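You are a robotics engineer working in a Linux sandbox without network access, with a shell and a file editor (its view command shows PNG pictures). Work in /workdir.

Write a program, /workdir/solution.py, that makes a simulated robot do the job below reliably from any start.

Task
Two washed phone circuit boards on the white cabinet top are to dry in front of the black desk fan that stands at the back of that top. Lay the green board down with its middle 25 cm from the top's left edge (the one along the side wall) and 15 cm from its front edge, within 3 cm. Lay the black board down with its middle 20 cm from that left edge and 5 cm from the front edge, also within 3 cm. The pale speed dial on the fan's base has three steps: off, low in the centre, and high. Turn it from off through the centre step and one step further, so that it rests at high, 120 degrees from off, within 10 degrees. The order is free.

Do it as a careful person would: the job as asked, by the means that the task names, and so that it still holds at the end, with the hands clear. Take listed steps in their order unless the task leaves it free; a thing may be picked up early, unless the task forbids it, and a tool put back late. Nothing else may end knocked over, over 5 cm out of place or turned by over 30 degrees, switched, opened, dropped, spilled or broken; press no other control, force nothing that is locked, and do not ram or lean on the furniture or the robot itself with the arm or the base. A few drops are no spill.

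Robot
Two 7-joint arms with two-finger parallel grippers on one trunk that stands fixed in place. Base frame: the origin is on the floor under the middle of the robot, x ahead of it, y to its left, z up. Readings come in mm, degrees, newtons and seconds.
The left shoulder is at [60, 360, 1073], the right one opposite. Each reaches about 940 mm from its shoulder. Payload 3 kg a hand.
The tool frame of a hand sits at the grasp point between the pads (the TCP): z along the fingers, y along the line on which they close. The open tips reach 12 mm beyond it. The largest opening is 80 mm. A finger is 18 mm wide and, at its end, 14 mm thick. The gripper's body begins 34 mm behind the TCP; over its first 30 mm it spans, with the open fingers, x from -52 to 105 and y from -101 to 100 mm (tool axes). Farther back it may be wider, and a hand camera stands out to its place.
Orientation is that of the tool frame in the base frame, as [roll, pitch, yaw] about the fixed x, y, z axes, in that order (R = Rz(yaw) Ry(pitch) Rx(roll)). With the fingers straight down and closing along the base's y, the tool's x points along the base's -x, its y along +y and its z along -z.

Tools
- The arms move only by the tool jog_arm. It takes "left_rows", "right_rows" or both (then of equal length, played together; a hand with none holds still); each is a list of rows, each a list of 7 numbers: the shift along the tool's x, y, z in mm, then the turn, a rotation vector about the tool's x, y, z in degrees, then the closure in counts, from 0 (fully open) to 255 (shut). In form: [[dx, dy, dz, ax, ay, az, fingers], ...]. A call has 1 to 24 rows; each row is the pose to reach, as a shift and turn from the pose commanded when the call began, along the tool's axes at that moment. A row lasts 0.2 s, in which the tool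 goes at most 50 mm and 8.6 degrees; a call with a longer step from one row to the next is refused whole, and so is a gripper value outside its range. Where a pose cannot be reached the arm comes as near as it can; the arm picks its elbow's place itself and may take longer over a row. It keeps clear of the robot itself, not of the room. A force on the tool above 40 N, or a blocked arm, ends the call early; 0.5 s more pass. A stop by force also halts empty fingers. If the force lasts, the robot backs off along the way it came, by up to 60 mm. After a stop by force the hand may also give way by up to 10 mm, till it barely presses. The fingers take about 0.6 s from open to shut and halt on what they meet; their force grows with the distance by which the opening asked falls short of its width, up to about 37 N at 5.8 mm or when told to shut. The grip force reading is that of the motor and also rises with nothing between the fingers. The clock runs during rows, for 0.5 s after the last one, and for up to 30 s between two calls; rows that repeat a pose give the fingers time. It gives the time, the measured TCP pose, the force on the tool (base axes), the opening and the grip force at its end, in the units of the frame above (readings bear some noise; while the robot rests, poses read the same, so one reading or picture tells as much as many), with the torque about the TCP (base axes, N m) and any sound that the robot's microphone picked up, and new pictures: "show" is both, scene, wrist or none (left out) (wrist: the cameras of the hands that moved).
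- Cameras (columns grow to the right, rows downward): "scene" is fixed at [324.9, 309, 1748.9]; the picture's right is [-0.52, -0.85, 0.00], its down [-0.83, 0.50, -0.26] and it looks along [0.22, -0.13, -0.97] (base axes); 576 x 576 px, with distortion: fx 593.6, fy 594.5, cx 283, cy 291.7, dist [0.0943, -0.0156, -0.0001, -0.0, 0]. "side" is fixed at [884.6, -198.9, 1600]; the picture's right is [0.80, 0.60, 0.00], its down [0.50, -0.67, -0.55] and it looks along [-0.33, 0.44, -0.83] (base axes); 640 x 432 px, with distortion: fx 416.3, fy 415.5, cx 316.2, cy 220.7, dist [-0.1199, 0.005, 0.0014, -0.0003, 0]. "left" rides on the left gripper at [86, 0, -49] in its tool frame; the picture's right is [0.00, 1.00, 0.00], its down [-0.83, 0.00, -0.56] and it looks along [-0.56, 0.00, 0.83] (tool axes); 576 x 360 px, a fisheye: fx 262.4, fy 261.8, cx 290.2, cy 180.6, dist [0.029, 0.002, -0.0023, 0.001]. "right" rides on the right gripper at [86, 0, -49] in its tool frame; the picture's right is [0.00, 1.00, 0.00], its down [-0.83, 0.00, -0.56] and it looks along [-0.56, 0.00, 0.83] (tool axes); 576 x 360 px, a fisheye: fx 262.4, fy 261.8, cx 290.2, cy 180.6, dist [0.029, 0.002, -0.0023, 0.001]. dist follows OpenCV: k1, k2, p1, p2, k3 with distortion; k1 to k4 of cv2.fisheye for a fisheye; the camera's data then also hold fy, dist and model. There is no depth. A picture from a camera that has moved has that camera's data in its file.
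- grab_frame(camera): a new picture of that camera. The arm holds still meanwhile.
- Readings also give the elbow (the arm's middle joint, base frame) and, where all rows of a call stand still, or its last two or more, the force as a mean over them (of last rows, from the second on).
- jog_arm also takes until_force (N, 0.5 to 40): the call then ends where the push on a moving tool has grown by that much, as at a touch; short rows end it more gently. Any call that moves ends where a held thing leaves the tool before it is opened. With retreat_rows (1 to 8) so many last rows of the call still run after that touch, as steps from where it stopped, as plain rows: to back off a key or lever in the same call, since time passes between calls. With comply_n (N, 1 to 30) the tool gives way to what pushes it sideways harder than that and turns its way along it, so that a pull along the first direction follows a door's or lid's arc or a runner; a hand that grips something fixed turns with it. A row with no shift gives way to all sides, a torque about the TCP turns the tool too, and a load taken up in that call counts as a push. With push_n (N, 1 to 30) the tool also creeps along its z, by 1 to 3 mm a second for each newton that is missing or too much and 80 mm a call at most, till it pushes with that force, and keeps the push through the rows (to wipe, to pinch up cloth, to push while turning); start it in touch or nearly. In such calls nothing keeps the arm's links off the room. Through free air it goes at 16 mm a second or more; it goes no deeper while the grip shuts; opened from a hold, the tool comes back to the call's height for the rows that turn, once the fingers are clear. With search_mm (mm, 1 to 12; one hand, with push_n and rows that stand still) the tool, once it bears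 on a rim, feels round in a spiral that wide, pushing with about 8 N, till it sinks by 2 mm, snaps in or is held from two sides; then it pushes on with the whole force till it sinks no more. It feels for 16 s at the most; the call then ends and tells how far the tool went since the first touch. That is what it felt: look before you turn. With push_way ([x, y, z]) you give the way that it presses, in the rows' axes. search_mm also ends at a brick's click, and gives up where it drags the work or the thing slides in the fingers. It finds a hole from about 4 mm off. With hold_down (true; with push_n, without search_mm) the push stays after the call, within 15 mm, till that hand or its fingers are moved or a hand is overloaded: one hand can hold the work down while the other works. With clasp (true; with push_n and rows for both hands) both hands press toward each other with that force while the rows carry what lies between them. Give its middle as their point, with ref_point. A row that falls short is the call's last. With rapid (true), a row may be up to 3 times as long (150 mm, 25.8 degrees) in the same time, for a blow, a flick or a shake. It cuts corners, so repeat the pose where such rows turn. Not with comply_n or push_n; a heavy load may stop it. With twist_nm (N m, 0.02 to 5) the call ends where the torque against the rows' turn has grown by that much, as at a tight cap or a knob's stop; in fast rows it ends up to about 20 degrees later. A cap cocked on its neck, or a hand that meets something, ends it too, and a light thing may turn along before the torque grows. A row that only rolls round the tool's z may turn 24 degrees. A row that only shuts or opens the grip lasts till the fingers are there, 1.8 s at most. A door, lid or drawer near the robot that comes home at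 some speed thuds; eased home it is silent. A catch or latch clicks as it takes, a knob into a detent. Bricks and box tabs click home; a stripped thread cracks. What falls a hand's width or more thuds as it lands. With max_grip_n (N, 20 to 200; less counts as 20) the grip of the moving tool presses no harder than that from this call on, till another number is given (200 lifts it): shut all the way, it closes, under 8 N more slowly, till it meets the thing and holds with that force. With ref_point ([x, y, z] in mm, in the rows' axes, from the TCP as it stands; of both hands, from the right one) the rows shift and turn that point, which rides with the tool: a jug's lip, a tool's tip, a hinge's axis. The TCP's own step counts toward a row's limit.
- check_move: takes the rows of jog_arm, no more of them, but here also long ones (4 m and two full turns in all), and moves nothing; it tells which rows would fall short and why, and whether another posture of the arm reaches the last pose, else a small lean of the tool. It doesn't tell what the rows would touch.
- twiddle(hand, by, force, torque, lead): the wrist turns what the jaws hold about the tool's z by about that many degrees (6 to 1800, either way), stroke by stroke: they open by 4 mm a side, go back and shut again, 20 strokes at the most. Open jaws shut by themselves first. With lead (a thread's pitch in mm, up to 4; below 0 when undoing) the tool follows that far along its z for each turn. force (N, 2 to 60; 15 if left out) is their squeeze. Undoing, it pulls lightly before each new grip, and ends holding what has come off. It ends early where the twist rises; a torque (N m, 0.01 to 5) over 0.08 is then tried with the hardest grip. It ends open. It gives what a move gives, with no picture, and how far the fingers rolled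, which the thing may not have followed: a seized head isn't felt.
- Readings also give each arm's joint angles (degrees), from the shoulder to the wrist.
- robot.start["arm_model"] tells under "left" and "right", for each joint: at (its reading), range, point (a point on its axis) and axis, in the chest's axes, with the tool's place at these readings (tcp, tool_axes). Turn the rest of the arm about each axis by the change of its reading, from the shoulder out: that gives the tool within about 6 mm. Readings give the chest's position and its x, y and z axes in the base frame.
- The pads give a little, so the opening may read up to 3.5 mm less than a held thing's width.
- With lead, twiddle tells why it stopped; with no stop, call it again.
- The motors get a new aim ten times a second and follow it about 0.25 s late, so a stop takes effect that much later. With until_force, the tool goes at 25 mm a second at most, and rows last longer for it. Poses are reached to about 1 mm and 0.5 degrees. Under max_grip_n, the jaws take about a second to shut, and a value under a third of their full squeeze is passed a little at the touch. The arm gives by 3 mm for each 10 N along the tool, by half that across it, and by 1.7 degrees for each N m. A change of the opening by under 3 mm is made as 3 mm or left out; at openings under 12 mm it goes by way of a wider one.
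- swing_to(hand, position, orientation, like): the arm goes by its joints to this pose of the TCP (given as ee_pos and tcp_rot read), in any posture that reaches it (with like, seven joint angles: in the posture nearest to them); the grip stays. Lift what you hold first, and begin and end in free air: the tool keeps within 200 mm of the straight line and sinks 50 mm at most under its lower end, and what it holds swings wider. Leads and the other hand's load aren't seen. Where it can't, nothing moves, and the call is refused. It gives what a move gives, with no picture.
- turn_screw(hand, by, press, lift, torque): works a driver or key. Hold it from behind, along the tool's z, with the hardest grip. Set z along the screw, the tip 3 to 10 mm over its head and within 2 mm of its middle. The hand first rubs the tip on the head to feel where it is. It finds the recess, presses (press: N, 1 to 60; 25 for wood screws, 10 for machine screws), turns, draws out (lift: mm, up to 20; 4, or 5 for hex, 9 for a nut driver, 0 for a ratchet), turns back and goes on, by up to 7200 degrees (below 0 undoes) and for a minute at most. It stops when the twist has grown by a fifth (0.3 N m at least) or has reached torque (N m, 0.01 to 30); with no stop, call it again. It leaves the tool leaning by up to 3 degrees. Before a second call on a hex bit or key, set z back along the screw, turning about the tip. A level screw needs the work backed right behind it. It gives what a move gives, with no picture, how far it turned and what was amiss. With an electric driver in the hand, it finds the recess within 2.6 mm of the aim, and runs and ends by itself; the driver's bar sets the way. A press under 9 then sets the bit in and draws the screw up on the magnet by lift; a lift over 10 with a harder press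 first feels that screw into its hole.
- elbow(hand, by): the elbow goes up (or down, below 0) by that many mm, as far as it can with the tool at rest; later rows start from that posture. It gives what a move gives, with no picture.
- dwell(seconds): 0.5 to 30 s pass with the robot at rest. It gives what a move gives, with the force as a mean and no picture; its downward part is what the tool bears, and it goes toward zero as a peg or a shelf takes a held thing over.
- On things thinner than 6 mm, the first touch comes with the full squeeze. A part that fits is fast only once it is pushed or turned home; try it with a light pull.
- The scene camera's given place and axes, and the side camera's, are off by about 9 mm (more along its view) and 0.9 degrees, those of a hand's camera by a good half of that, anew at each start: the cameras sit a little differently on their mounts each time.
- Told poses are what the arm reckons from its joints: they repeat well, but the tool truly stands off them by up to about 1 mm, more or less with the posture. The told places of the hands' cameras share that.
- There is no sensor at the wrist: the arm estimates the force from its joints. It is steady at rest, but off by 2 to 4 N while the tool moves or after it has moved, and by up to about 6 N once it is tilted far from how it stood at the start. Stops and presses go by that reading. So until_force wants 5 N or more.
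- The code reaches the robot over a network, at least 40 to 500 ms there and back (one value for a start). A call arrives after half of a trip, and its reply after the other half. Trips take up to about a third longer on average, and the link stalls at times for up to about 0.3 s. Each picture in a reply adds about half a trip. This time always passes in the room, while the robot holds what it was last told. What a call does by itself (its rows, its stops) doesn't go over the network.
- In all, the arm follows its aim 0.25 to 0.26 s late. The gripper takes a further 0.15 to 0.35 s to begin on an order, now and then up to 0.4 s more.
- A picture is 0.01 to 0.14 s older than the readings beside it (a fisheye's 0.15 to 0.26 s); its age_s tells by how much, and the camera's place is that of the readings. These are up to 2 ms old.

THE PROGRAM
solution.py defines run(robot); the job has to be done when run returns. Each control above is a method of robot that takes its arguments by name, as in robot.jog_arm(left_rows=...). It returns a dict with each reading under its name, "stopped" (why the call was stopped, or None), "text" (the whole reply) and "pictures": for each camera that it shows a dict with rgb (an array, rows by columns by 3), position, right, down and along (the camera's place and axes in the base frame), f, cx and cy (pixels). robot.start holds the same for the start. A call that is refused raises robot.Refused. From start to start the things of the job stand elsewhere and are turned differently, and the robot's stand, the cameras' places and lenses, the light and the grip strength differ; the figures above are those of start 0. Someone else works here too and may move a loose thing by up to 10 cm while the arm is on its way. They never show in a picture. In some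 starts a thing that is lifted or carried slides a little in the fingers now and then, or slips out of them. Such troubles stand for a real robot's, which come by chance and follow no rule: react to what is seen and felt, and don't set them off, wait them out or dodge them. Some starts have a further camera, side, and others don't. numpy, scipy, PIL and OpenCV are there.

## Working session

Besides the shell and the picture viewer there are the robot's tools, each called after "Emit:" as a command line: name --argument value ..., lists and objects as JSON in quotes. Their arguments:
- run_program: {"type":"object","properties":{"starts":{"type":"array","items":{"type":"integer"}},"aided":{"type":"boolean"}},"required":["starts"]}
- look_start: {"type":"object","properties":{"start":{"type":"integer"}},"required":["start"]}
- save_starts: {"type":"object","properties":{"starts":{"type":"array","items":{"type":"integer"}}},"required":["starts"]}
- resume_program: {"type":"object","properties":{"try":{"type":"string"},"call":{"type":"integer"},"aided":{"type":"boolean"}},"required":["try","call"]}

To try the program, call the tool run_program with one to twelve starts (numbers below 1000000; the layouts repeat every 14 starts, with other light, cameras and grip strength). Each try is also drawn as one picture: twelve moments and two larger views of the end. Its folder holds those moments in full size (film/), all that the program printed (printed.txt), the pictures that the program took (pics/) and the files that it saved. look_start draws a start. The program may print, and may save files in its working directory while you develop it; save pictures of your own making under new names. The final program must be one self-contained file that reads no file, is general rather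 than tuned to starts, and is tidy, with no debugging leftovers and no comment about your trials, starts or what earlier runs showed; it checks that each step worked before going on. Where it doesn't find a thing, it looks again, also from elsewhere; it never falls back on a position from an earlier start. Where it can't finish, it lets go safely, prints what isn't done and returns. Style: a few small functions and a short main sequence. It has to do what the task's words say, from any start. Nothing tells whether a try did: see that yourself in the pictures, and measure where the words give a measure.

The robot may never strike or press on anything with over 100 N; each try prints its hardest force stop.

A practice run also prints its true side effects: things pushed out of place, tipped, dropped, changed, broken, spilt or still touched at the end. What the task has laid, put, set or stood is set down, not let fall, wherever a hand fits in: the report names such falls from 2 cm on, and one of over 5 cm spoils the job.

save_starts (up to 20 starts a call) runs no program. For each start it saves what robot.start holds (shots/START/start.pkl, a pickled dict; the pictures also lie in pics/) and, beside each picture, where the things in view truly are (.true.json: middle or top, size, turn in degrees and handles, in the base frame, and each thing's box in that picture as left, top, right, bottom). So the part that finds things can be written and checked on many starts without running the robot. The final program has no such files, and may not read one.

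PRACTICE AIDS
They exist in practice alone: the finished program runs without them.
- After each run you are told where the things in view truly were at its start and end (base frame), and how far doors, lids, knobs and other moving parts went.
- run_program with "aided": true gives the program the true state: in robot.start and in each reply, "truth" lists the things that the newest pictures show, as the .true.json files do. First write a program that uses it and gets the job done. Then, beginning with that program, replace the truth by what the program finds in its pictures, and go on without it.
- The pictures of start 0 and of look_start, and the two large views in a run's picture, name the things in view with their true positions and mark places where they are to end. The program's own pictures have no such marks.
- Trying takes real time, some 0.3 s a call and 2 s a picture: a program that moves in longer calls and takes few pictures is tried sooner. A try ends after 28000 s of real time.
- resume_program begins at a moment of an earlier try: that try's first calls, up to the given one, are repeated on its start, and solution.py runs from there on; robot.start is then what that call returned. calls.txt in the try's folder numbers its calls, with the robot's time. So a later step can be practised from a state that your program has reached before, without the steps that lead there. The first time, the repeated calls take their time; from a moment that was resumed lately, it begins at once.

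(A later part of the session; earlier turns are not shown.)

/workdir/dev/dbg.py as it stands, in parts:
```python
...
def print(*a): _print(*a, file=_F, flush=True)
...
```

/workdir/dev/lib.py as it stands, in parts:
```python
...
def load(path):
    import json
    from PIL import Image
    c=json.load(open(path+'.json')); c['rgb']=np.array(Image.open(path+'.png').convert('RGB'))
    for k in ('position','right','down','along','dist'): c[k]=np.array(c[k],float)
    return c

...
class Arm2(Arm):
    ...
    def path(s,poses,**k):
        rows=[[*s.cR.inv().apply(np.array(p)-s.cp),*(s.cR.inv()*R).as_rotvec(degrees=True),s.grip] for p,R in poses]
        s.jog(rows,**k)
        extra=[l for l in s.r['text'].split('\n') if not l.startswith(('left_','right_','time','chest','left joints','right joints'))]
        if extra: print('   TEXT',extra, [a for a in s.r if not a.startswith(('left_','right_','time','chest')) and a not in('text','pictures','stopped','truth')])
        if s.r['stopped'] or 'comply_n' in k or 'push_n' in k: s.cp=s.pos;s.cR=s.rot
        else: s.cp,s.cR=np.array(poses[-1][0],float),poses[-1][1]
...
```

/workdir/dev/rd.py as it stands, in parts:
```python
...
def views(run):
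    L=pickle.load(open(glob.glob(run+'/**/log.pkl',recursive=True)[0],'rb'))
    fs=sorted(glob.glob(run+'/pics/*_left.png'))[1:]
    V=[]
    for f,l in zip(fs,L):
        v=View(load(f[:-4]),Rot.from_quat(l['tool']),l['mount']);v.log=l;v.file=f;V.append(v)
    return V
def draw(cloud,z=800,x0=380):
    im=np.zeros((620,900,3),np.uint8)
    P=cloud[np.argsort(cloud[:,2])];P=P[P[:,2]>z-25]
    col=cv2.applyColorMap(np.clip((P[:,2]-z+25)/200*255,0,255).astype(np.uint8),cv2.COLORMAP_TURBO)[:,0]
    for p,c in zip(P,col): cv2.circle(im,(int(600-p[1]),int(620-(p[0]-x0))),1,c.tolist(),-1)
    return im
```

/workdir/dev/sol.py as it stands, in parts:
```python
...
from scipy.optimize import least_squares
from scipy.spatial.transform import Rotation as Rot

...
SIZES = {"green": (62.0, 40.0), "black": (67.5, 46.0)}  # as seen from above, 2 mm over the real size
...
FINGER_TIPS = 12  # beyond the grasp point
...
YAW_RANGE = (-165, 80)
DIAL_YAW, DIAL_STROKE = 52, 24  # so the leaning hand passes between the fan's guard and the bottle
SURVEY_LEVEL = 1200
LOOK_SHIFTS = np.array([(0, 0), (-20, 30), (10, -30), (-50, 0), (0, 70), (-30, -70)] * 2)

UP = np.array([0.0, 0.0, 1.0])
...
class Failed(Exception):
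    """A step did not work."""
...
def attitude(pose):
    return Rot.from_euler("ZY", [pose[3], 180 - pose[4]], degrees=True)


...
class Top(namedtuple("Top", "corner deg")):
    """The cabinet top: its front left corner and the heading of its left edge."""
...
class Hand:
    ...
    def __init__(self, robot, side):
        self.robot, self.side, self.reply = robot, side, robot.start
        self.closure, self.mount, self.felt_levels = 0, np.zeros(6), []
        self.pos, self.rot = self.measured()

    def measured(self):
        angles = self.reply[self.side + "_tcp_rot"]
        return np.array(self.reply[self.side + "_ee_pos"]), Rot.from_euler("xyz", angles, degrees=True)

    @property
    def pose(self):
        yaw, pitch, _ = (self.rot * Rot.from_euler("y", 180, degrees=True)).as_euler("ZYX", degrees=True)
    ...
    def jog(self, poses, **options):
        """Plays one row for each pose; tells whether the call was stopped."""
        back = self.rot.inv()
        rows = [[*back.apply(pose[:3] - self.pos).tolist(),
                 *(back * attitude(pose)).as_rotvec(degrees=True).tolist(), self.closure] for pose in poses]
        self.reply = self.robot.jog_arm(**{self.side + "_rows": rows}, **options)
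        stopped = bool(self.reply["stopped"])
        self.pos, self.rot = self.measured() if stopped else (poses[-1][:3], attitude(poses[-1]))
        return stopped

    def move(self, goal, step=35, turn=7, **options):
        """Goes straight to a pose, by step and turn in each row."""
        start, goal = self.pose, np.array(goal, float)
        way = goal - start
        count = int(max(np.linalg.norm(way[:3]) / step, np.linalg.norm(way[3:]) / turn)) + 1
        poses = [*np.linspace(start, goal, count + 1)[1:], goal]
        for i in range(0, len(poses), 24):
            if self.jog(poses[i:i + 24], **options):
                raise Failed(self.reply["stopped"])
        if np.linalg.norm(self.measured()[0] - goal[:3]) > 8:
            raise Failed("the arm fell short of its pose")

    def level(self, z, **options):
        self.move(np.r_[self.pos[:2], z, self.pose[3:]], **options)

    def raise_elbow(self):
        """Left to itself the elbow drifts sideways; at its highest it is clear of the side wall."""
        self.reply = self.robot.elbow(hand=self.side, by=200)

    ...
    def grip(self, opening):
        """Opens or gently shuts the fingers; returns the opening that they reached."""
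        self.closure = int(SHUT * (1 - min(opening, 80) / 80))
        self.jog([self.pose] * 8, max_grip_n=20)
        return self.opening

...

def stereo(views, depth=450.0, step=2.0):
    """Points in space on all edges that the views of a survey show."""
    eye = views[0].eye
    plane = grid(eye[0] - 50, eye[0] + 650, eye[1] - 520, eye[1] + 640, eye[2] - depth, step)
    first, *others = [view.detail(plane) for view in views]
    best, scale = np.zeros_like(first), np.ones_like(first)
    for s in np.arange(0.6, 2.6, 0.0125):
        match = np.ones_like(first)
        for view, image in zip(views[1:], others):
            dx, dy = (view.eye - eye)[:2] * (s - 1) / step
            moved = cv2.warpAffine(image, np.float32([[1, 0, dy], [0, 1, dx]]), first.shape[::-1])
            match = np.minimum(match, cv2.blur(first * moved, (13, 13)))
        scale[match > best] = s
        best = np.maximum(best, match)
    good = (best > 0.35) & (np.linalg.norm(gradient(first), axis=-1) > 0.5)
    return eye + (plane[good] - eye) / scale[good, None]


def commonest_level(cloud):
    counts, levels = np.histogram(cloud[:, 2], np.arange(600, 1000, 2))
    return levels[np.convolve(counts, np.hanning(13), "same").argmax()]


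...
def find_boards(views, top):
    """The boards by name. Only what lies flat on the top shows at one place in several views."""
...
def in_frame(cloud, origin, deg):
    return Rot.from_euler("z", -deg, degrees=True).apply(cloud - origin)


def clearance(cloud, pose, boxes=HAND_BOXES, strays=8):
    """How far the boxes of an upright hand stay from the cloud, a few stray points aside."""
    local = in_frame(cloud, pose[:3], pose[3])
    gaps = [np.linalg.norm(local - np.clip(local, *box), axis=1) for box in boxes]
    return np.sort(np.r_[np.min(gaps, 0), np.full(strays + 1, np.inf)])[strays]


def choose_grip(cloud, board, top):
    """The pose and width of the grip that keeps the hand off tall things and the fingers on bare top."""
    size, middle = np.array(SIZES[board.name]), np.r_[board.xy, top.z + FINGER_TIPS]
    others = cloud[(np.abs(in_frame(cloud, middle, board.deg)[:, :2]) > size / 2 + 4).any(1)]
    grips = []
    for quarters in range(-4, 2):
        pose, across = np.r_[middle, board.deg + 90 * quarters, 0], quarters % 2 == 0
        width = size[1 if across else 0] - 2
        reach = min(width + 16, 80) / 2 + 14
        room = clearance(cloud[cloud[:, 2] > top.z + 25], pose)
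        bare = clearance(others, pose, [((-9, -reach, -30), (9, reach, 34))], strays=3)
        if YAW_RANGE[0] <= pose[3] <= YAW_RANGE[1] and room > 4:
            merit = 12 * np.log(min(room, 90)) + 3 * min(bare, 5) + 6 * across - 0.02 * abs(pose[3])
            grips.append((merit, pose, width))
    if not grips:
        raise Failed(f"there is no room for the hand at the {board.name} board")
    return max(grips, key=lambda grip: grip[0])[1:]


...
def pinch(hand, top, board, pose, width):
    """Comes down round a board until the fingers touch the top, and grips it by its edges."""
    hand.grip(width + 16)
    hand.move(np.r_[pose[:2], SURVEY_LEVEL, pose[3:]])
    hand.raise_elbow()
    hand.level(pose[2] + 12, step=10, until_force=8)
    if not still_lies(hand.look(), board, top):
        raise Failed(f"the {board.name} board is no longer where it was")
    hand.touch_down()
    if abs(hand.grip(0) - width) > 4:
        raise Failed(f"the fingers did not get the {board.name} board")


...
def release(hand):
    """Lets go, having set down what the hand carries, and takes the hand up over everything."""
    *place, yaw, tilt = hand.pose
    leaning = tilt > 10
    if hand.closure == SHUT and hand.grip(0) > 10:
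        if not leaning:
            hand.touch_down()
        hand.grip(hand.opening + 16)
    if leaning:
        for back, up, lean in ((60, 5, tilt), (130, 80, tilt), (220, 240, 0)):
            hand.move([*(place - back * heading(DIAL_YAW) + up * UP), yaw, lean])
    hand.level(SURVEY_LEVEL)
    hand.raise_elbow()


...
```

```bash
cd /workdir && tail -40 runs/011_start3/dbg.txt | cut -c1-300; cat dev/dbg.py; tail -15 runs/011_start3/calls.txt | cut -c1-250; cat runs/011_start3/printed.txt | tail
```

```text
  J t40 [ 641  174 1200    0    0] e [-0.3  0.5 -0.4] F [-0.1, 0.7, 1.3] op 80.0 q [ 2  9 17 88 -3 83 20] el [ 188  331 1372]
  J t42 [ 616  139 1200    0    0] e [ 0.6 -0.1  0.7] F [-0.5, 0.1, -0.3] op 80.0 q [ 4  7 19 91 -2 82 23] el [ 175  325 1377]
  [find_boards 10.5s] {'green': (array([763.1, 139.1]), np.float64(65.0)), 'black': (array([660.4, 166. ]), np.float64(140.5))}
  [choose_grip 0.0s] ((array([660.4, 166. , 809.8, -39.5,   0. ]), np.float64(44.0)), np.float64(36.12271780408321))
  [choose_route 0.1s] (array([591.3, 334. , 809.8,  15. ,   0. ]), np.float64(43.98757816166484))
  J t56 [ 617  139 1201    0    0] e [ 0.1  0.  -0.1] F [-0.7, -0.1, -0.6] op 60.0 q [ 4  7 19 91 -2 82 24] el [ 175  325 1377]
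  J t58 [ 660  166 1200  -39    0] e [ 0.1  0.3 -0.3] F [-0.7, 0.6, 2.4] op 60.0 q [  1  14  20  82  -5  85 -19] el [ 211  329 1361]
  E t59 [ 660  166 1200  -39    0] e [-0.1  0.2 -0.1] F [-0.8, 0.6, 2.4] op 60.0 q [  1  14  20  82  -5  85 -19] el [ 211  329 1361] left hand out of reach, approached as far as the arm can: row 1
  J t69 [660 166 961 -39   0] e [ 0.4  0.5 -0.3] F [1.6, 1.2, 2.6] op 60.0 q [  2  22  18 107  -8  52 -16] el [ 250  329 1337]
  J t76 [660 166 822 -39   0] e [ 0.6  0.9 -0. ] F [0.9, 1.4, 2.4] op 60.0 q [  4  36  14 108 -13  38 -13] el [ 306  321 1284]
  J t78 [661 168 812 -39   0] e [0. 0. 0.] F [1.3, 2.0, 2.8] op 60.0 q [  5  37  14 108 -13  37 -13] el [ 310  320 1279] stopped in row 7 (left hand): the force on the tool changed by as much
  J t82 [661 168 812 -39   0] e [-0.5 -0.8  0.2] F [1.2, 2.4, 2.3] op 43.4 q [  5  37  14 108 -13  37 -13] el [ 310  320 1279]
  J t83 [660 166 829 -39   0] e [-0.4 -0.8 -0.4] F [0.0, 2.6, -0.9] op 43.4 q [  4  35  14 109 -13  38 -13] el [ 303  321 1287]
  E t84 [660 166 829 -39   0] e [-0.4 -0.7 -0.5] F [-0.2, 2.6, -0.9] op 43.4 q [  4  35  14 109 -13  38 -13] el [ 303  321 1287] left hand out of reach, approached as far as the arm can: row 1
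  J t86 [626 250 829 -39   0] e [ 0.5 -1.   0.3] F [1.1, -0.9, 1.4] op 43.4 q [ -3  28  14 121 -12  33 -20] el [ 278  352 1316]
  E t87 [626 250 829 -39   0] e [-0.3 -0.9  0. ] F [0.8, -0.5, 2.0] op 43.4 q [ -3  27  14 121 -12  32 -20] el [ 277  352 1317] left hand out of reach, approached as far as the arm can: row 1
  J t90 [626 250 829  15   0] e [-0.2 -1.1  0.1] F [0.3, 0.6, 0.8] op 43.4 q [  8  27   3 122  -3  32  28] el [ 273  326 1319]
  E t90 [626 250 829  15   0] e [-0.2 -0.9  0.1] F [0.4, 0.5, 0.9] op 43.4 q [  8  27   3 122  -3  32  28] el [ 273  326 1319] left hand out of reach, approached as far as the arm can: row 1
  J t93 [591 334 829  15   0] e [-0.7 -0.9  0. ] F [0.6, 0.6, 1.9] op 43.4 q [  1  21   2 131  -2  28  19] el [ 251  354 1338]
  E t94 [591 334 829  15   0] e [-0.6 -0.9  0. ] F [0.7, 0.6, 1.8] op 43.4 q [  1  21   2 131  -2  28  19] el [ 251  354 1338] left hand out of reach, approached as far as the arm can: row 1
  J t96 [591 334 829  15   0] e [-0.6 -0.9  0. ] F [0.7, 0.6, 1.8] op 43.4 q [  1  21   2 131  -2  28  19] el [ 251  354 1338]
  J t99 [591 333 812  15   0] e [0. 0. 0.] F [0.7, 2.1, 2.5] op 43.4 q [  1  24   2 131  -2  26  19] el [ 262  354 1329] stopped in row 11 (left hand): the force on the tool changed by as muc
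  J t101 [591 333 812  15   0] e [0.  0.  0.1] F [0.8, 1.7, 2.2] op 59.4 q [  1  24   2 131  -2  26  19] el [ 262  354 1329]
  J t104 [ 591  333 1200   15    0] e [-0.5  0.3 -0.3] F [0.7, 0.9, 1.2] op 59.4 q [  1  -6   2 106   0  79  18] el [ 110  356 1396]
  E t106 [ 591  333 1200   15    0] e [-0.3  0.3 -0.5] F [1.0, 0.9, 1.2] op 59.4 q [  1  -6   2 106   0  79  18] el [ 110  356 1396] left hand out of reach, approached as far as the arm can: row 1
  J t108 [ 591  333 1200   15    0] e [-0.3  0.3 -0.5] F [1.0, 1.0, 1.1] op 80.0 q [  1  -6   2 106   0  79  18] el [ 110  356 1396]
  J t110 [ 561  204 1200    0    0] e [ 0.4 -0.7  0. ] F [0.2, 0.1, 0.8] op 80.0 q [  7  -7   9 107   1  79  17] el [ 101  341 1396]
  J t111 [ 561  264 1200    0    0] e [0.2 1.6 0.4] F [-0.5, 0.3, 0.1] op 80.0 q [  5 -10   6 110   1  79  10] el [  88  350 1398]
  J t113 [ 621  204 1200    0    0] e [-0.1 -0.7 -0.5] F [-0.5, 1.2, -0.2] op 80.0 q [ 7  4  9 95 -1 81 16] el [ 159  335 1383]
  J t115 [ 596  169 1200    0    0] e [ 0.1 -0.  -0.1] F [1.3, 1.8, 0.3] op 80.0 q [ 9  1 10 98  0 81 20] el [ 144  331 1387]
  [find_boards 10.2s] {'green': (array([763.5, 139.6]), np.float64(65.5)), 'black': (array([590.9, 333.3]), np.float64(15.5))}
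  [choose_grip 0.0s] ((array([763.5, 139.6, 809.8, -24.5,   0. ]), np.float64(60.0)), np.float64(8.770167610835948))
  [choose_route 0.1s] (array([691.3, 284. , 809.8, -45. ,   0. ]), np.float64(36.84484717964176))
  J t129 [ 596  169 1200    0    0] e [-0.1  0.   0.1] F [1.3, 1.8, 0.2] op 76.0 q [ 9  1 10 98  0 81 20] el [ 144  331 1387]
  J t131 [ 763  140 1200  -25    0] e [-12.5   2.1  -1.1] F [-1.2, 0.5, 1.0] op 76.0 q [ 15  47   9  28  -7 105  -4] el [ 335  275 1227] left hand out of reach, approached as far as the arm can: row 5 (row 5
Looking again: the arm fell short of its pose.
  J t132 [ 763  140 1200  -25    0] e [-12.6   2.2  -1.1] F [-1.0, 0.6, 1.1] op 76.0 q [ 15  47   9  28  -7 105  -4] el [ 335  275 1227]
Giving up: the arm fell short of its pose.
  J t134 [ 763  140 1200  -25    0] e [-12.7   2.2  -1.1] F [-0.8, 0.8, 1.1] op 80.0 q [ 15  47   9  28  -7 105  -4] el [ 335  275 1227]
Not done: the boards' places and the dial.

# ---- debugging shim (dev only)
import pickle, time, functools
np.set_printoptions(precision=1, suppress=True, linewidth=220)
_F = open('dbg.txt', 'w'); _print = print
def print(*a): _print(*a, file=_F, flush=True)
_LOG = []; _TRUTH = {}; _R = {}
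def _thing(n): return next(t for k, t in _TRUTH.items() if n in k)
def _wrap(name, fmt):
    f = globals()[name]
    @functools.wraps(f)
    def g(*a, **k):
        t = time.process_time(); r = f(*a, **k)
        try: print('  [%s %.1fs]' % (name, time.process_time() - t), fmt(r, *a))
        except Exception as e: print('  [%s] fmt' % name, repr(e))
        return r
    globals()[name] = g
_jog = Hand.jog
def _say(self, tag):
    r = self.reply
    _TRUTH.update({t['name']: t for t in r.get('truth', [])})
    extra = [l[:70] for l in r['text'].split('\n') if not l.startswith(('left_', 'right', 'time', 'chest', 'left joints', 'hardest', 'stops so'))]
    print('  %s t%.0f' % (tag, r['time']), self.pose.round().astype(int), 'e', self.measured()[0] - self.pos, 'F', r['left_contact_force'], 'op', self.opening,
          'q', np.round(r['left_joint angles']).astype(int), 'el', np.round(r['left_elbow']).astype(int), *extra)
def _j(self, poses, **o):
    s = _jog(self, poses, **o)
    if self.side == 'left': _say(self, 'J')
    return s
Hand.jog = _j
_el = Hand.raise_elbow
def _e(self):
    _el(self); _say(self, 'E')
Hand.raise_elbow = _e
_look = Hand.look
def _l(self, pose=None):
    v = _look(self, pose)
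    _LOG.append(dict(tool=self.rot.as_quat(), pose=self.pose, mount=self.mount, truth=dict(_TRUTH))); pickle.dump(_LOG, open('log.pkl', 'wb'))
    return v
Hand.look = _l
_wrap('commonest_level', lambda r, c: (r, len(c)))
_wrap('find_corner', lambda r, *a: r)
_wrap('calibrate', lambda r, *a: r)
_wrap('find_boards', lambda r, *a: {n: (b.xy, b.deg) for n, b in r.items()})
_wrap('choose_grip', lambda r, c, *a: (r, clearance(c, r[0])))
_wrap('choose_route', lambda r, c, *a: (r[-1], clearance(c, r[-1])))
_wrap('fit_knob', lambda r, *a: r)
_wrap('spot_knob', lambda r, *a: r)
_run = run
def run(robot):
    _TRUTH.update({t['name']: t for t in robot.start.get('truth', [])})
    for n in ('green board', 'black board', 'speed dial'):
        try: print(n, _thing(n)['centre'], _thing(n).get('yaw'))
        except StopIteration: pass
    _run(robot)
49 104.5 s jog_arm
50 105.5 s elbow
51 108.0 s jog_arm
52 109.7 s jog_arm
53 109.9 s grab_frame
54 111.2 s jog_arm
55 111.4 s grab_frame
56 113.2 s jog_arm
57 113.3 s grab_frame
58 114.7 s jog_arm
59 114.9 s grab_frame
60 128.6 s jog_arm
61 130.6 s jog_arm
62 131.7 s jog_arm
63 133.9 s jog_arm
```

```bash
cd /workdir; ls runs/011_start3 runs/011_start3/film
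```

```text
runs/011_start3:
calls.txt
dbg.txt
film
film.png
log.pkl
pics
printed.txt
solution.py

runs/011_start3/film:
00_0s.png
01_11s.png
02_16s.png
03_30s.png
04_42s.png
05_56s.png
06_76s.png
07_82s.png
08_93s.png
09_105s.png
10_111s.png
11_134s.png
```

View /workdir/runs/011_start3/film/11_134s.png

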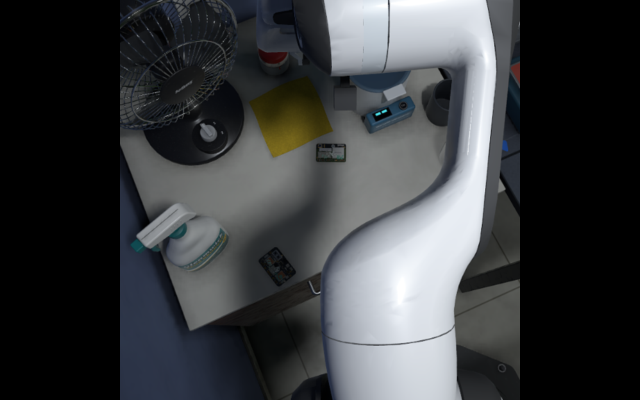

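```bash
cd /workdir && cat dev/rd.py; python3 - <<'E'
import json,glob
for s in (3,):
    f=sorted(glob.glob(f'shots/{s}/pics/*.true.json'))
    seen={}
    for x in f:
        d=json.load(open(x))
        d=d if isinstance(d,list) else d.get('things',d)
        for t in d: seen[t['name']]=t
    for n,t in seen.items(): print(n,{k:v for k,v in t.items() if k not in('name','box')})
E
```

```text
import sys,glob,pickle; sys.path.insert(0,'dev')
from lib import load
from sol import *
np.set_printoptions(precision=1,suppress=True,linewidth=200)
def views(run):
    L=pickle.load(open(glob.glob(run+'/**/log.pkl',recursive=True)[0],'rb'))
    fs=sorted(glob.glob(run+'/pics/*_left.png'))[1:]
    V=[]
    for f,l in zip(fs,L):
        v=View(load(f[:-4]),Rot.from_quat(l['tool']),l['mount']);v.log=l;v.file=f;V.append(v)
    return V
def draw(cloud,z=800,x0=380):
    im=np.zeros((620,900,3),np.uint8)
    P=cloud[np.argsort(cloud[:,2])];P=P[P[:,2]>z-25]
    col=cv2.applyColorMap(np.clip((P[:,2]-z+25)/200*255,0,255).astype(np.uint8),cv2.COLORMAP_TURBO)[:,0]
    for p,c in zip(P,col): cv2.circle(im,(int(600-p[1]),int(620-(p[0]-x0))),1,c.tolist(),-1)
    return im
water-damaged green board {'centre': [763.0, 139.0, 802.0], 'size': [60.0, 39.0, 3.0], 'yaw': -115.0, 'tilt': 0, 'foot_top_z': [800.0, 803.0]}
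spares cabinet top {'top': [700.0, 190.0, 800.0], 'size': [620.0, 260.0], 'yaw': -90.0}
water-damaged black board {'centre': [661.0, 166.0, 802.0], 'size': [65.0, 44.0, 4.0], 'yaw': 140.0, 'tilt': 0, 'foot_top_z': [800.0, 804.0]}
desk fan speed dial {'centre': [887.0, 353.0, 847.0], 'handles': [[887.0, 353.0, 846.0]], 'moves': 'turns', 'axis': [0.0, 0.0, -1.0], 'pivot': [887.0, 353.0, 836.0], 'now': 0.0, 'shut_open': [0.0, 120.0]}
spray bottle trigger {'centre': [668.0, 484.0, 1025.0], 'handles': [[665.0, 491.0, 1020.0]], 'moves': 'turns', 'axis': [-0.94, -0.34, 0.0], 'pivot': [669.0, 480.0, 1048.0], 'now': -0.0, 'shut_open': [0.0, 20.0]}
antistatic brush {'centre': [568.0, -1.0, 804.0], 'size': [120.0, 9.0, 15.0], 'yaw': -86.0, 'tilt': 90, 'foot_top_z': [800.0, 809.0]}
clear beaker {'centre': [645.0, -95.0, 853.0], 'size': [86.0, 84.0, 105.0], 'yaw': -90.0, 'tilt': 0, 'foot_top_z': [800.0, 905.0]}
flux remover spray {'centre': [680.0, 450.0, 935.0], 'size': [111.0, 58.0, 270.0], 'yaw': -70.0, 'tilt': 0, 'foot_top_z': [800.0, 1070.0]}
bath start key {'centre': [779.0, -26.0, 850.0], 'handles': [[779.0, -26.0, 851.0]], 'moves': 'slides', 'axis': [0.0, 0.0, -1.0], 'now': -0.0, 'shut_open': [0.0, 2.0]}
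grey tool pot {'centre': [750.0, -110.0, 840.0], 'size': [70.0, 68.0, 80.0], 'yaw': -90.0, 'tilt': 0, 'foot_top_z': [800.0, 880.0]}
bath lid {'centre': [858.0, 0.0, 915.0], 'handles': [[780.0, 0.0, 914.0]], 'moves': 'turns', 'axis': [0.0, 1.0, 0.0], 'pivot': [930.0, 0.0, 915.0], 'now': -0.0, 'shut_open': [0.0, 105.0]}
ultrasonic bath {'centre': [852.0, 0.0, 855.0], 'size': [134.0, 172.0, 110.0], 'yaw': -90.0, 'tilt': 0, 'foot_top_z': [800.0, 910.0]}
blue opening pick {'centre': [719.0, -215.0, 750.0], 'size': [24.0, 25.0, 1.0], 'yaw': -95.0, 'tilt': 0, 'foot_top_z': [750.0, 751.0]}
batteries drawer {'centre': [714.0, 8.0, 677.0], 'handles': [[520.0, 9.0, 685.0]], 'moves': 'slides', 'axis': [-1.0, 0.0, 0.0], 'now': 0.0, 'shut_open': [0.0, 340.0]}
```

```bash
cd /workdir
grep -v '^  [JE] ' runs/011_start4/dbg.txt | cut -c1-220; cat > dev/e9.py <<'E'
import sys; sys.path.insert(0,'dev')
from rd import *
run=sys.argv[1]
V=views(run)
idx=[i for i in range(len(V)-3) if all(abs(V[i+k].log['pose'][2]-1200)<3 for k in range(4)) and abs(V[i+1].log['pose'][1]-V[i].log['pose'][1]-60)<3]
print(idx)
ims=[]
for i in idx[1:]:
    vs=V[i:i+4]; T=vs[0].log['truth']
    tp=T['spares cabinet top']['top']; 
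    top=Top(np.array([float(sys.argv[2]),530,800.]),0)
    c=stereo(vs); B=find_boards(vs,top); im=draw(c)
    for b in B.values():
        size, middle = np.array(SIZES[b.name]), np.r_[b.xy, top.z + FINGER_TIPS]
        r=[]
        for q in range(-4,2):
            pose=np.r_[middle,b.deg+90*q,0]
            if YAW_RANGE[0] <= pose[3] <= YAW_RANGE[1]: r.append((round(pose[3]),round(clearance(c[c[:,2]>825],pose))))
        print(i,b.name,b.xy,b.deg,r)
        cv2.circle(im,(int(600-b.xy[1]),int(620-(b.xy[0]-380))),4,(255,255,255),-1)
    ims.append(im)
k=[int(a) for a in sys.argv[3:]]
cv2.imwrite('dev/o.png',np.vstack([ims[a][100:] for a in k]))
E
python3 dev/e9.py runs/011_start4 500 3 4
```

```text
green board [691.0, 102.0, 802.0] -7.0
black board [599.0, 132.0, 802.0] -147.0
speed dial [837.0, 353.0, 847.0] None
  [commonest_level 0.0s] (np.int64(812), 19139)
  [find_corner 0.5s] Top(corner=array([490. , 517.8, 812. ]), deg=np.float64(-0.5))
  [calibrate 0.5s] (array([-4.4,  0.3,  8.6, -0.6, -0.3, -0.6]), np.float64(800.3175806015759))
  [find_corner 0.5s] Top(corner=array([494.4, 534.2, 797.3]), deg=np.float64(0.0))
  [find_boards 10.7s] {'green': (array([692., 103.]), np.float64(173.0)), 'black': (array([599.3, 131.7]), np.float64(34.0))}
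  [choose_grip 0.0s] ((array([599.3, 131.7, 809.3, -56. ,   0. ]), np.float64(65.5)), np.float64(36.53874072427584))
  [choose_route 0.1s] (array([544.4, 334.2, 809.3,  15. ,   0. ]), np.float64(39.841057819474585))
Looking again: stopped in row 7 (left hand): the held thing left the tool; the commanded pose is now the measured one.
  [find_boards 10.6s] {'green': (array([692.4, 102.7]), np.float64(174.0)), 'black': (array([580.1, 207.3]), np.float64(34.0))}
  [choose_grip 0.0s] ((array([580.1, 207.3, 809.3,  34. ,   0. ]), np.float64(44.0)), np.float64(36.7446423138058))
  [choose_route 0.1s] (array([544.4, 334.2, 809.3,  35. ,   0. ]), np.float64(41.605765085312896))
Looking again: the black board is no longer where it was.
  [find_boards 11.1s] {'green': (array([692. , 103.3]), np.float64(173.0)), 'black': (array([567.1, 137.3]), np.float64(34.0))}
  [choose_grip 0.0s] ((array([567.1, 137.3, 809.3,  34. ,   0. ]), np.float64(44.0)), np.float64(36.83759163486434))
  [choose_route 0.1s] (array([544.4, 334.2, 809.3,  35. ,   0. ]), np.float64(42.12706229886521))
Looking again: stopped in row 7 (left hand): the held thing left the tool; the commanded pose is now the measured one.
  [find_boards 10.0s] {'green': (array([692.3, 103.1]), np.float64(173.0)), 'black': (array([547.8, 308.5]), np.float64(35.5))}
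  [choose_grip 0.0s] ((array([547.8, 308.5, 809.3,  35.5,   0. ]), np.float64(44.0)), np.float64(26.624970598646087))
  [choose_route 0.1s] (array([544.4, 334.2, 809.3,  45. ,   0. ]), np.float64(26.736480250802416))
  [find_boards 10.9s] {'green': (array([692.3, 102.6]), np.float64(173.0)), 'black': (array([546.8, 335.1]), np.float64(44.5))}
Looking again: there is no room for the hand at the green board.
  [find_boards 8.0s] {'green': (array([692.3, 103.1]), np.float64(173.0)), 'black': (array([546.8, 336.1]), np.float64(44.5))}
  [choose_grip 0.0s] ((array([692.3, 103.1, 809.3, -97. ,   0. ]), np.float64(60.0)), np.float64(16.492976765199348))
  [choose_route 0.1s] (array([644.4, 284.2, 809.3, -45. ,   0. ]), np.float64(38.348158055044486))
  [find_boards 10.8s] {'green': (array([645. , 286.3]), np.float64(45.0)), 'black': (array([546.7, 335.6]), np.float64(44.5))}
  [spot_knob 0.0s] [848.4 356.2 848.3]
  [fit_knob 0.3s] (array([839.4, 354.2, 848.3]), np.int64(21))
  [fit_knob 0.4s] (array([839.9, 354.7, 848.3]), np.int64(18))
  [spot_knob 0.0s] [848.4 352.2 848.3]
  [fit_knob 0.4s] (array([839.4, 353.7, 848.3]), np.int64(72))
  [fit_knob 0.4s] (array([838.9, 352.7, 848.3]), np.int64(72))
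  [find_boards 11.3s] {'green': (array([644.8, 286.1]), np.float64(45.0)), 'black': (array([546.4, 335.4]), np.float64(45.0))}
Both boards are laid and the dial is at high.
[0, 8, 13, 18, 23, 28, 32, 37, 47]
8 green [690.6 103.5] 172.5 [(-98, 0), (-8, 6)]
8 black [598.6 131.9] 34.0 [(-146, 44), (-56, 92), (34, 44)]
13 green [690.9 103.4] 174.0 [(-96, 0), (-6, 5)]
13 black [579.3 207.4] 34.0 [(-146, 108), (-56, 96), (34, 112)]
18 green [690.8 103.6] 173.0 [(-97, 10), (-7, 6)]
18 black [566.5 137.4] 33.5 [(-146, 74), (-56, 117), (34, 75)]
23 green [690.6 103.6] 173.0 [(-97, 0), (-7, 2)]
23 black [547.1 307.7] 35.5 [(-144, 10), (-54, 3), (36, 45)]
28 green [691.  103.5] 173.0 [(-97, 0), (-7, 0)]
28 black [546.5 334.6] 44.5 [(-136, 0), (-46, 0), (44, 45)]
32 green [690.7 103.1] 173.0 [(-97, 18), (-7, 5)]
32 black [546.1 334.7] 45.0 [(-135, 0), (-45, 0), (45, 43)]
37 green [643.9 285.7] 45.0 [(-135, 26), (-45, 30), (45, 26)]
37 black [546.2 334.7] 44.5 [(-136, 0), (-46, 0), (44, 41)]
47 green [643.8 285.5] 45.0 [(-135, 30), (-45, 45), (45, 30)]
47 black [546.  334.4] 45.0 [(-135, 0), (-45, 0), (45, 44)]
```

View /workdir/dev/o.png

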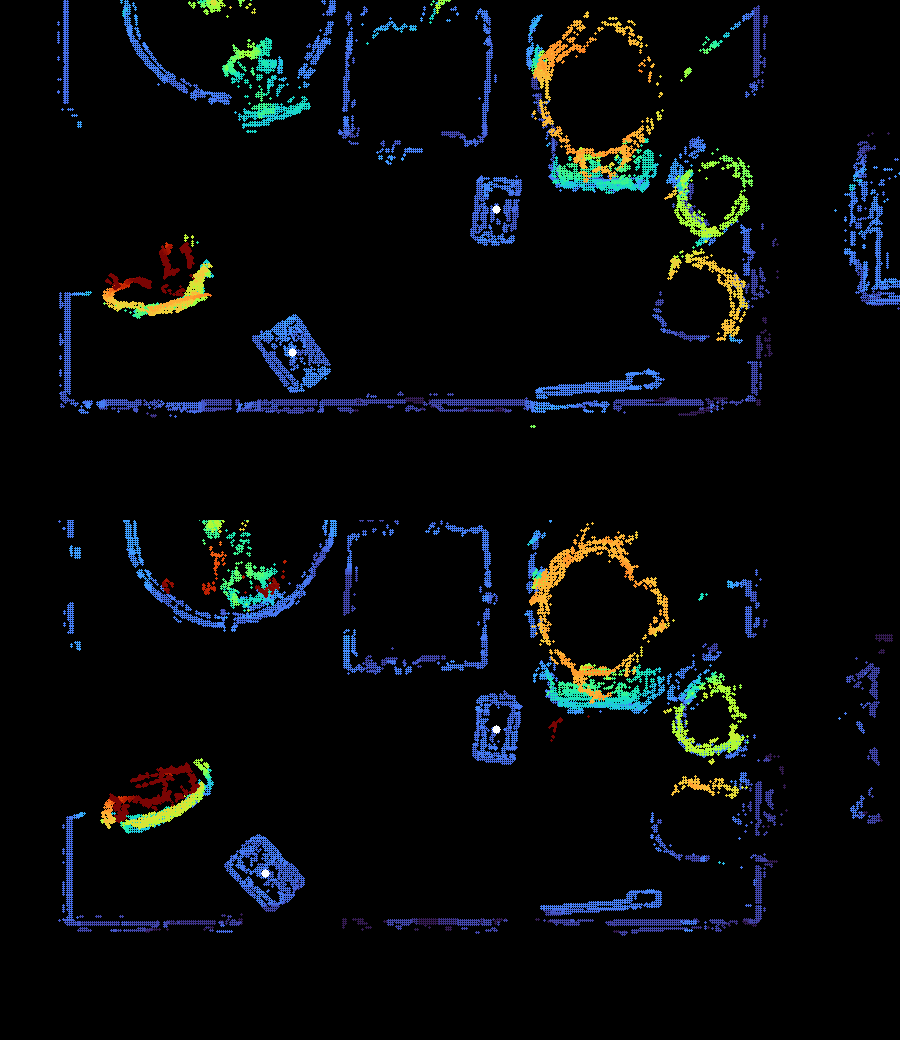

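```bash
cd /workdir && ls runs/011_start4/pics | head -60 | tr '\n' ' '; python3 - <<'E'
import sys; sys.path.insert(0,'dev')
from rd import *
V=views('runs/011_start4')
print([ (i,v.file.split('/')[-1]) for i,v in enumerate(V) if i in (28,29,30,31,36)])
a=cv2.imread(V[29].file); b=cv2.imread(V[36].file)
cv2.imwrite('dev/o2.png',cv2.resize(np.vstack([a,b]),None,fx=1.6,fy=1.6,interpolation=cv2.INTER_CUBIC))
E
```

```text
000_left.json 000_left.png 000_right.json 000_right.png 000_scene.json 000_scene.png 000_side.json 000_side.png 005_left.json 005_left.png 007_left.json 007_left.png 009_left.json 009_left.png 011_left.json 011_left.png 014_left.json 014_left.png 016_left.json 016_left.png 019_left.json 019_left.png 021_left.json 021_left.png 028_left.json 028_left.png 030_left.json 030_left.png 032_left.json 032_left.png 034_left.json 034_left.png 043_left.json 043_left.png 057_left.json 057_left.png 059_left.json 059_left.png 062_left.json 062_left.png 064_left.json 064_left.png 072_left.json 072_left.png 079_left.json 079_left.png 081_left.json 081_left.png 083_left.json 083_left.png 085_left.json 085_left.png 093_left.json 093_left.png 110_left.json 110_left.png 112_left.json 112_left.png 115_left.json 115_left.png [(28, '145_left.png'), (29, '147_left.png'), (30, '149_left.png'), (31, '151_left.png'), (36, '171_left.png')]
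```

```bash
cd /workdir && cat > dev/e10.py <<'E'
import sys,time; sys.path.insert(0,'dev')
from rd import *
from scipy.spatial import cKDTree
from multiprocessing import Pool
cv2.setNumThreads(1)
def surveys(run):
    V=views(run)
    idx=[i for i in range(len(V)-3) if all(abs(V[i+k].log['pose'][2]-1200)<3 for k in range(4)) and abs(V[i+1].log['pose'][1]-V[i].log['pose'][1]-60)<3]
    return [(i,V[i:i+4]) for i in idx[1:]], V[-1].log['truth']
def dist_box(c,t):
    loc=in_frame(c,np.array(t['centre']),t.get('yaw',0))[:,:2]; h=np.array(t['size'][:2])/2
    return np.linalg.norm(loc-np.clip(loc,-h,h),axis=1)
def stats(c,T,dx):
    c=c[(c[:,2]>830)&(c[:,0]>400+dx)&(c[:,0]<730+dx)&(c[:,1]>-130)&(c[:,1]<520)]
    tall={n:t for n,t in T.items() if 'size' in t and 'centre' in t and t['foot_top_z'][1]>825}
    D={n:dist_box(c,t) for n,t in tall.items()}
    ghost=(np.min(list(D.values()),0)>25)&~((c[:,0]>690+dx)&(c[:,1]>220))
    return int(ghost.sum()),[int((D[n]<8).sum()) for n in sorted(D) if any(k in n for k in('beaker','flux','bath'))]
def job(run):
    S,T=surveys(run); dx=T['desk fan speed dial']['centre'][0]-787; out=[]
    for i,vs in S:
        t=time.process_time(); cs=[stereo(vs[k:]+vs[:k]) for k in range(4)]; t=(time.process_time()-t)/4
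        near=[cKDTree(c).query(cs[0])[0]<5 for c in cs[1:]]
        pickle.dump(cs,open(f'/tmp/cs_{run[5:]}_{i}.pkl','wb'))
        out.append(f"{run} {i} {t:.1f}s raw {stats(cs[0],T,dx)} "+' '.join(f"{k}:{stats(cs[0][m],T,dx)}" for k,m in zip(('1','2','3','all'),near+[np.all(near,0)])))
    return '\n'.join(out)
if __name__=='__main__':
    with Pool(4) as p:
        for r in p.imap(job,sorted(glob.glob('runs/011_start*'))): print(r)
E
nproc; time python3 dev/e10.py
```

```text
2
runs/011_start1 8 0.9s raw (0, [151, 2653, 1156]) 1:(0, [117, 2407, 1019]) 2:(0, [129, 2392, 1010]) 3:(0, [134, 1977, 1019]) all:(0, [114, 1792, 866])
runs/011_start1 13 0.9s raw (1, [246, 2867, 1090]) 1:(0, [136, 2459, 914]) 2:(0, [181, 2561, 932]) 3:(0, [180, 2405, 943]) all:(0, [111, 2097, 813])
runs/011_start1 18 0.9s raw (54, [145, 2059, 1209]) 1:(52, [103, 1827, 893]) 2:(0, [110, 1864, 714]) 3:(0, [111, 1711, 880]) all:(0, [83, 1553, 582])
runs/011_start1 22 0.9s raw (17, [239, 3015, 1088]) 1:(0, [172, 2666, 738]) 2:(0, [103, 2424, 915]) 3:(0, [115, 2186, 964]) all:(0, [87, 1885, 608])
runs/011_start1 27 0.9s raw (0, [208, 2613, 1148]) 1:(0, [49, 1978, 986]) 2:(0, [151, 2095, 1013]) 3:(0, [176, 1934, 1054]) all:(0, [31, 1606, 876])
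runs/011_start1 37 0.9s raw (16, [198, 2571, 1028]) 1:(0, [110, 2221, 658]) 2:(0, [124, 2160, 746]) 3:(0, [155, 1948, 747]) all:(0, [86, 1700, 474])
runs/011_start2 8 0.9s raw (5, [118, 2576, 1026]) 1:(4, [76, 2260, 930]) 2:(4, [93, 2162, 832]) 3:(4, [90, 2172, 862]) all:(3, [73, 1838, 681])
runs/011_start2 13 0.9s raw (0, [153, 2718, 1162]) 1:(0, [67, 2333, 968]) 2:(0, [130, 2370, 995]) 3:(0, [128, 2359, 1026]) all:(0, [60, 2069, 830])
runs/011_start2 18 0.9s raw (14, [130, 1941, 999]) 1:(0, [102, 1644, 783]) 2:(0, [116, 1686, 709]) 3:(0, [111, 1472, 780]) all:(0, [89, 1307, 548])
runs/011_start2 30 0.8s raw (0, [151, 2215, 1211]) 1:(0, [82, 1786, 1026]) 2:(0, [81, 1751, 964]) 3:(0, [130, 1810, 1050]) all:(0, [52, 1437, 804])
runs/011_start3 8 0.9s raw (15, [116, 2691, 1176]) 1:(0, [86, 2389, 936]) 2:(0, [94, 2364, 1012]) 3:(0, [91, 2209, 950]) all:(0, [75, 2002, 768])
runs/011_start3 13 0.9s raw (0, [182, 2859, 1234]) 1:(0, [125, 2637, 967]) 2:(0, [144, 2541, 951]) 3:(0, [148, 2416, 1035]) all:(0, [112, 2247, 773])
runs/011_start4 8 0.9s raw (4, [154, 2412, 1228]) 1:(0, [127, 2097, 1085]) 2:(0, [114, 2062, 1055]) 3:(0, [116, 1992, 998]) all:(0, [87, 1668, 843])
runs/011_start4 13 0.9s raw (0, [243, 2666, 1159]) 1:(0, [101, 2373, 1000]) 2:(0, [174, 2407, 975]) 3:(0, [172, 2401, 983]) all:(0, [90, 2160, 832])
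runs/011_start4 18 0.9s raw (17, [105, 2070, 1226]) 1:(6, [98, 1641, 967]) 2:(0, [86, 1815, 968]) 3:(0, [79, 1449, 842]) all:(0, [74, 1193, 652])
runs/011_start4 23 0.9s raw (3, [263, 1726, 1282]) 1:(0, [181, 1434, 855]) 2:(0, [182, 1521, 940]) 3:(0, [185, 1404, 1070]) all:(0, [147, 1188, 737])
runs/011_start4 28 0.8s raw (7, [159, 2572, 1209]) 1:(0, [0, 1980, 1014]) 2:(6, [124, 1935, 995]) 3:(0, [140, 1995, 962]) all:(0, [0, 1702, 743])
runs/011_start4 32 0.9s raw (0, [311, 1993, 1167]) 1:(0, [250, 1703, 955]) 2:(0, [213, 1660, 987]) 3:(0, [233, 1508, 929]) all:(0, [196, 1256, 814])
runs/011_start4 37 0.8s raw (0, [241, 2333, 1383]) 1:(0, [181, 2112, 1071]) 2:(0, [190, 2097, 1159]) 3:(0, [180, 1921, 1193]) all:(0, [141, 1737, 904])
runs/011_start4 47 0.8s raw (0, [182, 1687, 1297]) 1:(0, [52, 1364, 847]) 2:(0, [76, 1368, 770]) 3:(0, [101, 1387, 893]) all:(0, [31, 1183, 607])
runs/011_start5 8 0.8s raw (0, [205, 2689, 1285]) 1:(0, [61, 2416, 1038]) 2:(0, [134, 2474, 913]) 3:(0, [134, 2151, 1103]) all:(0, [47, 1930, 805])
runs/011_start5 13 0.9s raw (0, [241, 2939, 1113]) 1:(0, [146, 2643, 884]) 2:(0, [175, 2563, 864]) 3:(0, [177, 2533, 795]) all:(0, [115, 2286, 637])
runs/011_start5 18 0.9s raw (0, [156, 2099, 1036]) 1:(0, [108, 1879, 851]) 2:(0, [97, 1873, 826]) 3:(0, [127, 1765, 855]) all:(0, [79, 1584, 665])
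runs/011_start5 23 0.9s raw (0, [274, 2973, 1376]) 1:(0, [226, 2731, 1166]) 2:(0, [214, 2711, 1158]) 3:(0, [255, 2472, 1163]) all:(0, [183, 2260, 967])
runs/011_start5 33 0.8s raw (0, [180, 2617, 1344]) 1:(0, [131, 2385, 1177]) 2:(0, [119, 2289, 1178]) 3:(0, [109, 2107, 1167]) all:(0, [70, 1842, 982])
real	0m48.348s
user	1m32.517s
sys	0m0.488s
```

```bash
cd /workdir && python3 - <<'E'
p='dev/sol.py'; s=open(p).read()
def rep(a,b,n=1):
    global s
    assert s.count(a)==n,(a,s.count(a)); s=s.replace(a,b)
rep("from scipy.spatial.transform import","from scipy.spatial import KDTree\nfrom scipy.spatial.transform import")
rep("SURVEY_LEVEL = 1200\n","SURVEY_LEVEL = 1200\nTRAVEL_LEVEL = 1050  # the gripper's body clears the bottle, and the arm still reaches far back\n")
rep("""        self.closure, self.mount, self.felt_levels = 0, np.zeros(6), []
""","""        self.closure, self.mount, self.felt_levels, self.tried_grips = 0, np.zeros(6), [], []
""")
rep("""        stopped = bool(self.reply["stopped"])
        self.pos, self.rot = self.measured() if stopped else (poses[-1][:3], attitude(poses[-1]))
        return stopped
""","""        self.pos, self.rot = self.measured()
        if self.reply["stopped"]:
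            return True
        if np.linalg.norm(self.pos - poses[-1][:3]) > 8:
            raise Failed("the arm fell short of its pose")
        self.pos, self.rot = poses[-1][:3], attitude(poses[-1])
        return False
""")
rep("""                raise Failed(self.reply["stopped"])
        if np.linalg.norm(self.measured()[0] - goal[:3]) > 8:
            raise Failed("the arm fell short of its pose")
""","""                raise Failed(self.reply["stopped"])
""")
rep('''def stereo(views, depth=450.0, step=2.0):
    """Points in space on all edges that the views of a survey show."""
''','''def match_edges(views, depth=450.0, step=2.0):
    """For the edges in the first view: the points in space at which all other views show them too."""
''')
rep('''def commonest_level(cloud):''','''def stereo(views):
    """The cloud of points that a survey shows; false matches drop out, as they hold from one view only."""
    points, check = match_edges(views), match_edges(views[::-1])
    return points[KDTree(check).query(points)[0] < 5]


def commonest_level(cloud):''')
rep('''def choose_grip(cloud, board, top):
    """The pose and width of the grip that keeps the hand off tall things and the fingers on bare top."""
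''','''def choose_grip(cloud, board, top, tried):
    """The pose and width of a grip, untried if possible, with the hand off tall things and on bare top."""
''')
rep('''            grips.append((merit, pose, width))
''','''            grips.append((merit - 50 * sum(np.abs(pose - old).max() < 5 for old in tried), pose, width))
''')
rep('''    hand.grip(width + 16)
    hand.move(np.r_[pose[:2], SURVEY_LEVEL, pose[3:]])
''','''    hand.tried_grips.append(pose)
    hand.grip(width + 16)
    hand.move(np.r_[pose[:2], TRAVEL_LEVEL, pose[3:]])
''')
rep("choose_grip(cloud, board, top)\n    route","choose_grip(cloud, board, top, hand.tried_grips)\n    route")
rep("""    hand.level(SURVEY_LEVEL)
    hand.raise_elbow()""","""    hand.level(max(hand.pos[2], TRAVEL_LEVEL))
    hand.raise_elbow()""")
open(p,'w').write(s)
E
python3 dev/e9.py runs/011_start4 500 3 4 | grep green; cat dev/sol.py dev/dbg.py > solution.py
```

```text
8 green [690.6 103.5] 172.5 [(-98, 1), (-8, 6)]
13 green [690.9 103.4] 174.0 [(-96, 0), (-6, 6)]
18 green [690.8 103.6] 173.0 [(-97, 19), (-7, 6)]
23 green [690.6 103.6] 173.0 [(-97, 2), (-7, 4)]
28 green [691.  103.5] 173.0 [(-97, 2), (-7, 7)]
32 green [690.7 103.1] 173.0 [(-97, 22), (-7, 9)]
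37 green [643.9 285.7] 45.0 [(-135, 27), (-45, 36), (45, 27)]
47 green [643.8 285.5] 45.0 [(-135, 30), (-45, 45), (45, 30)]
```

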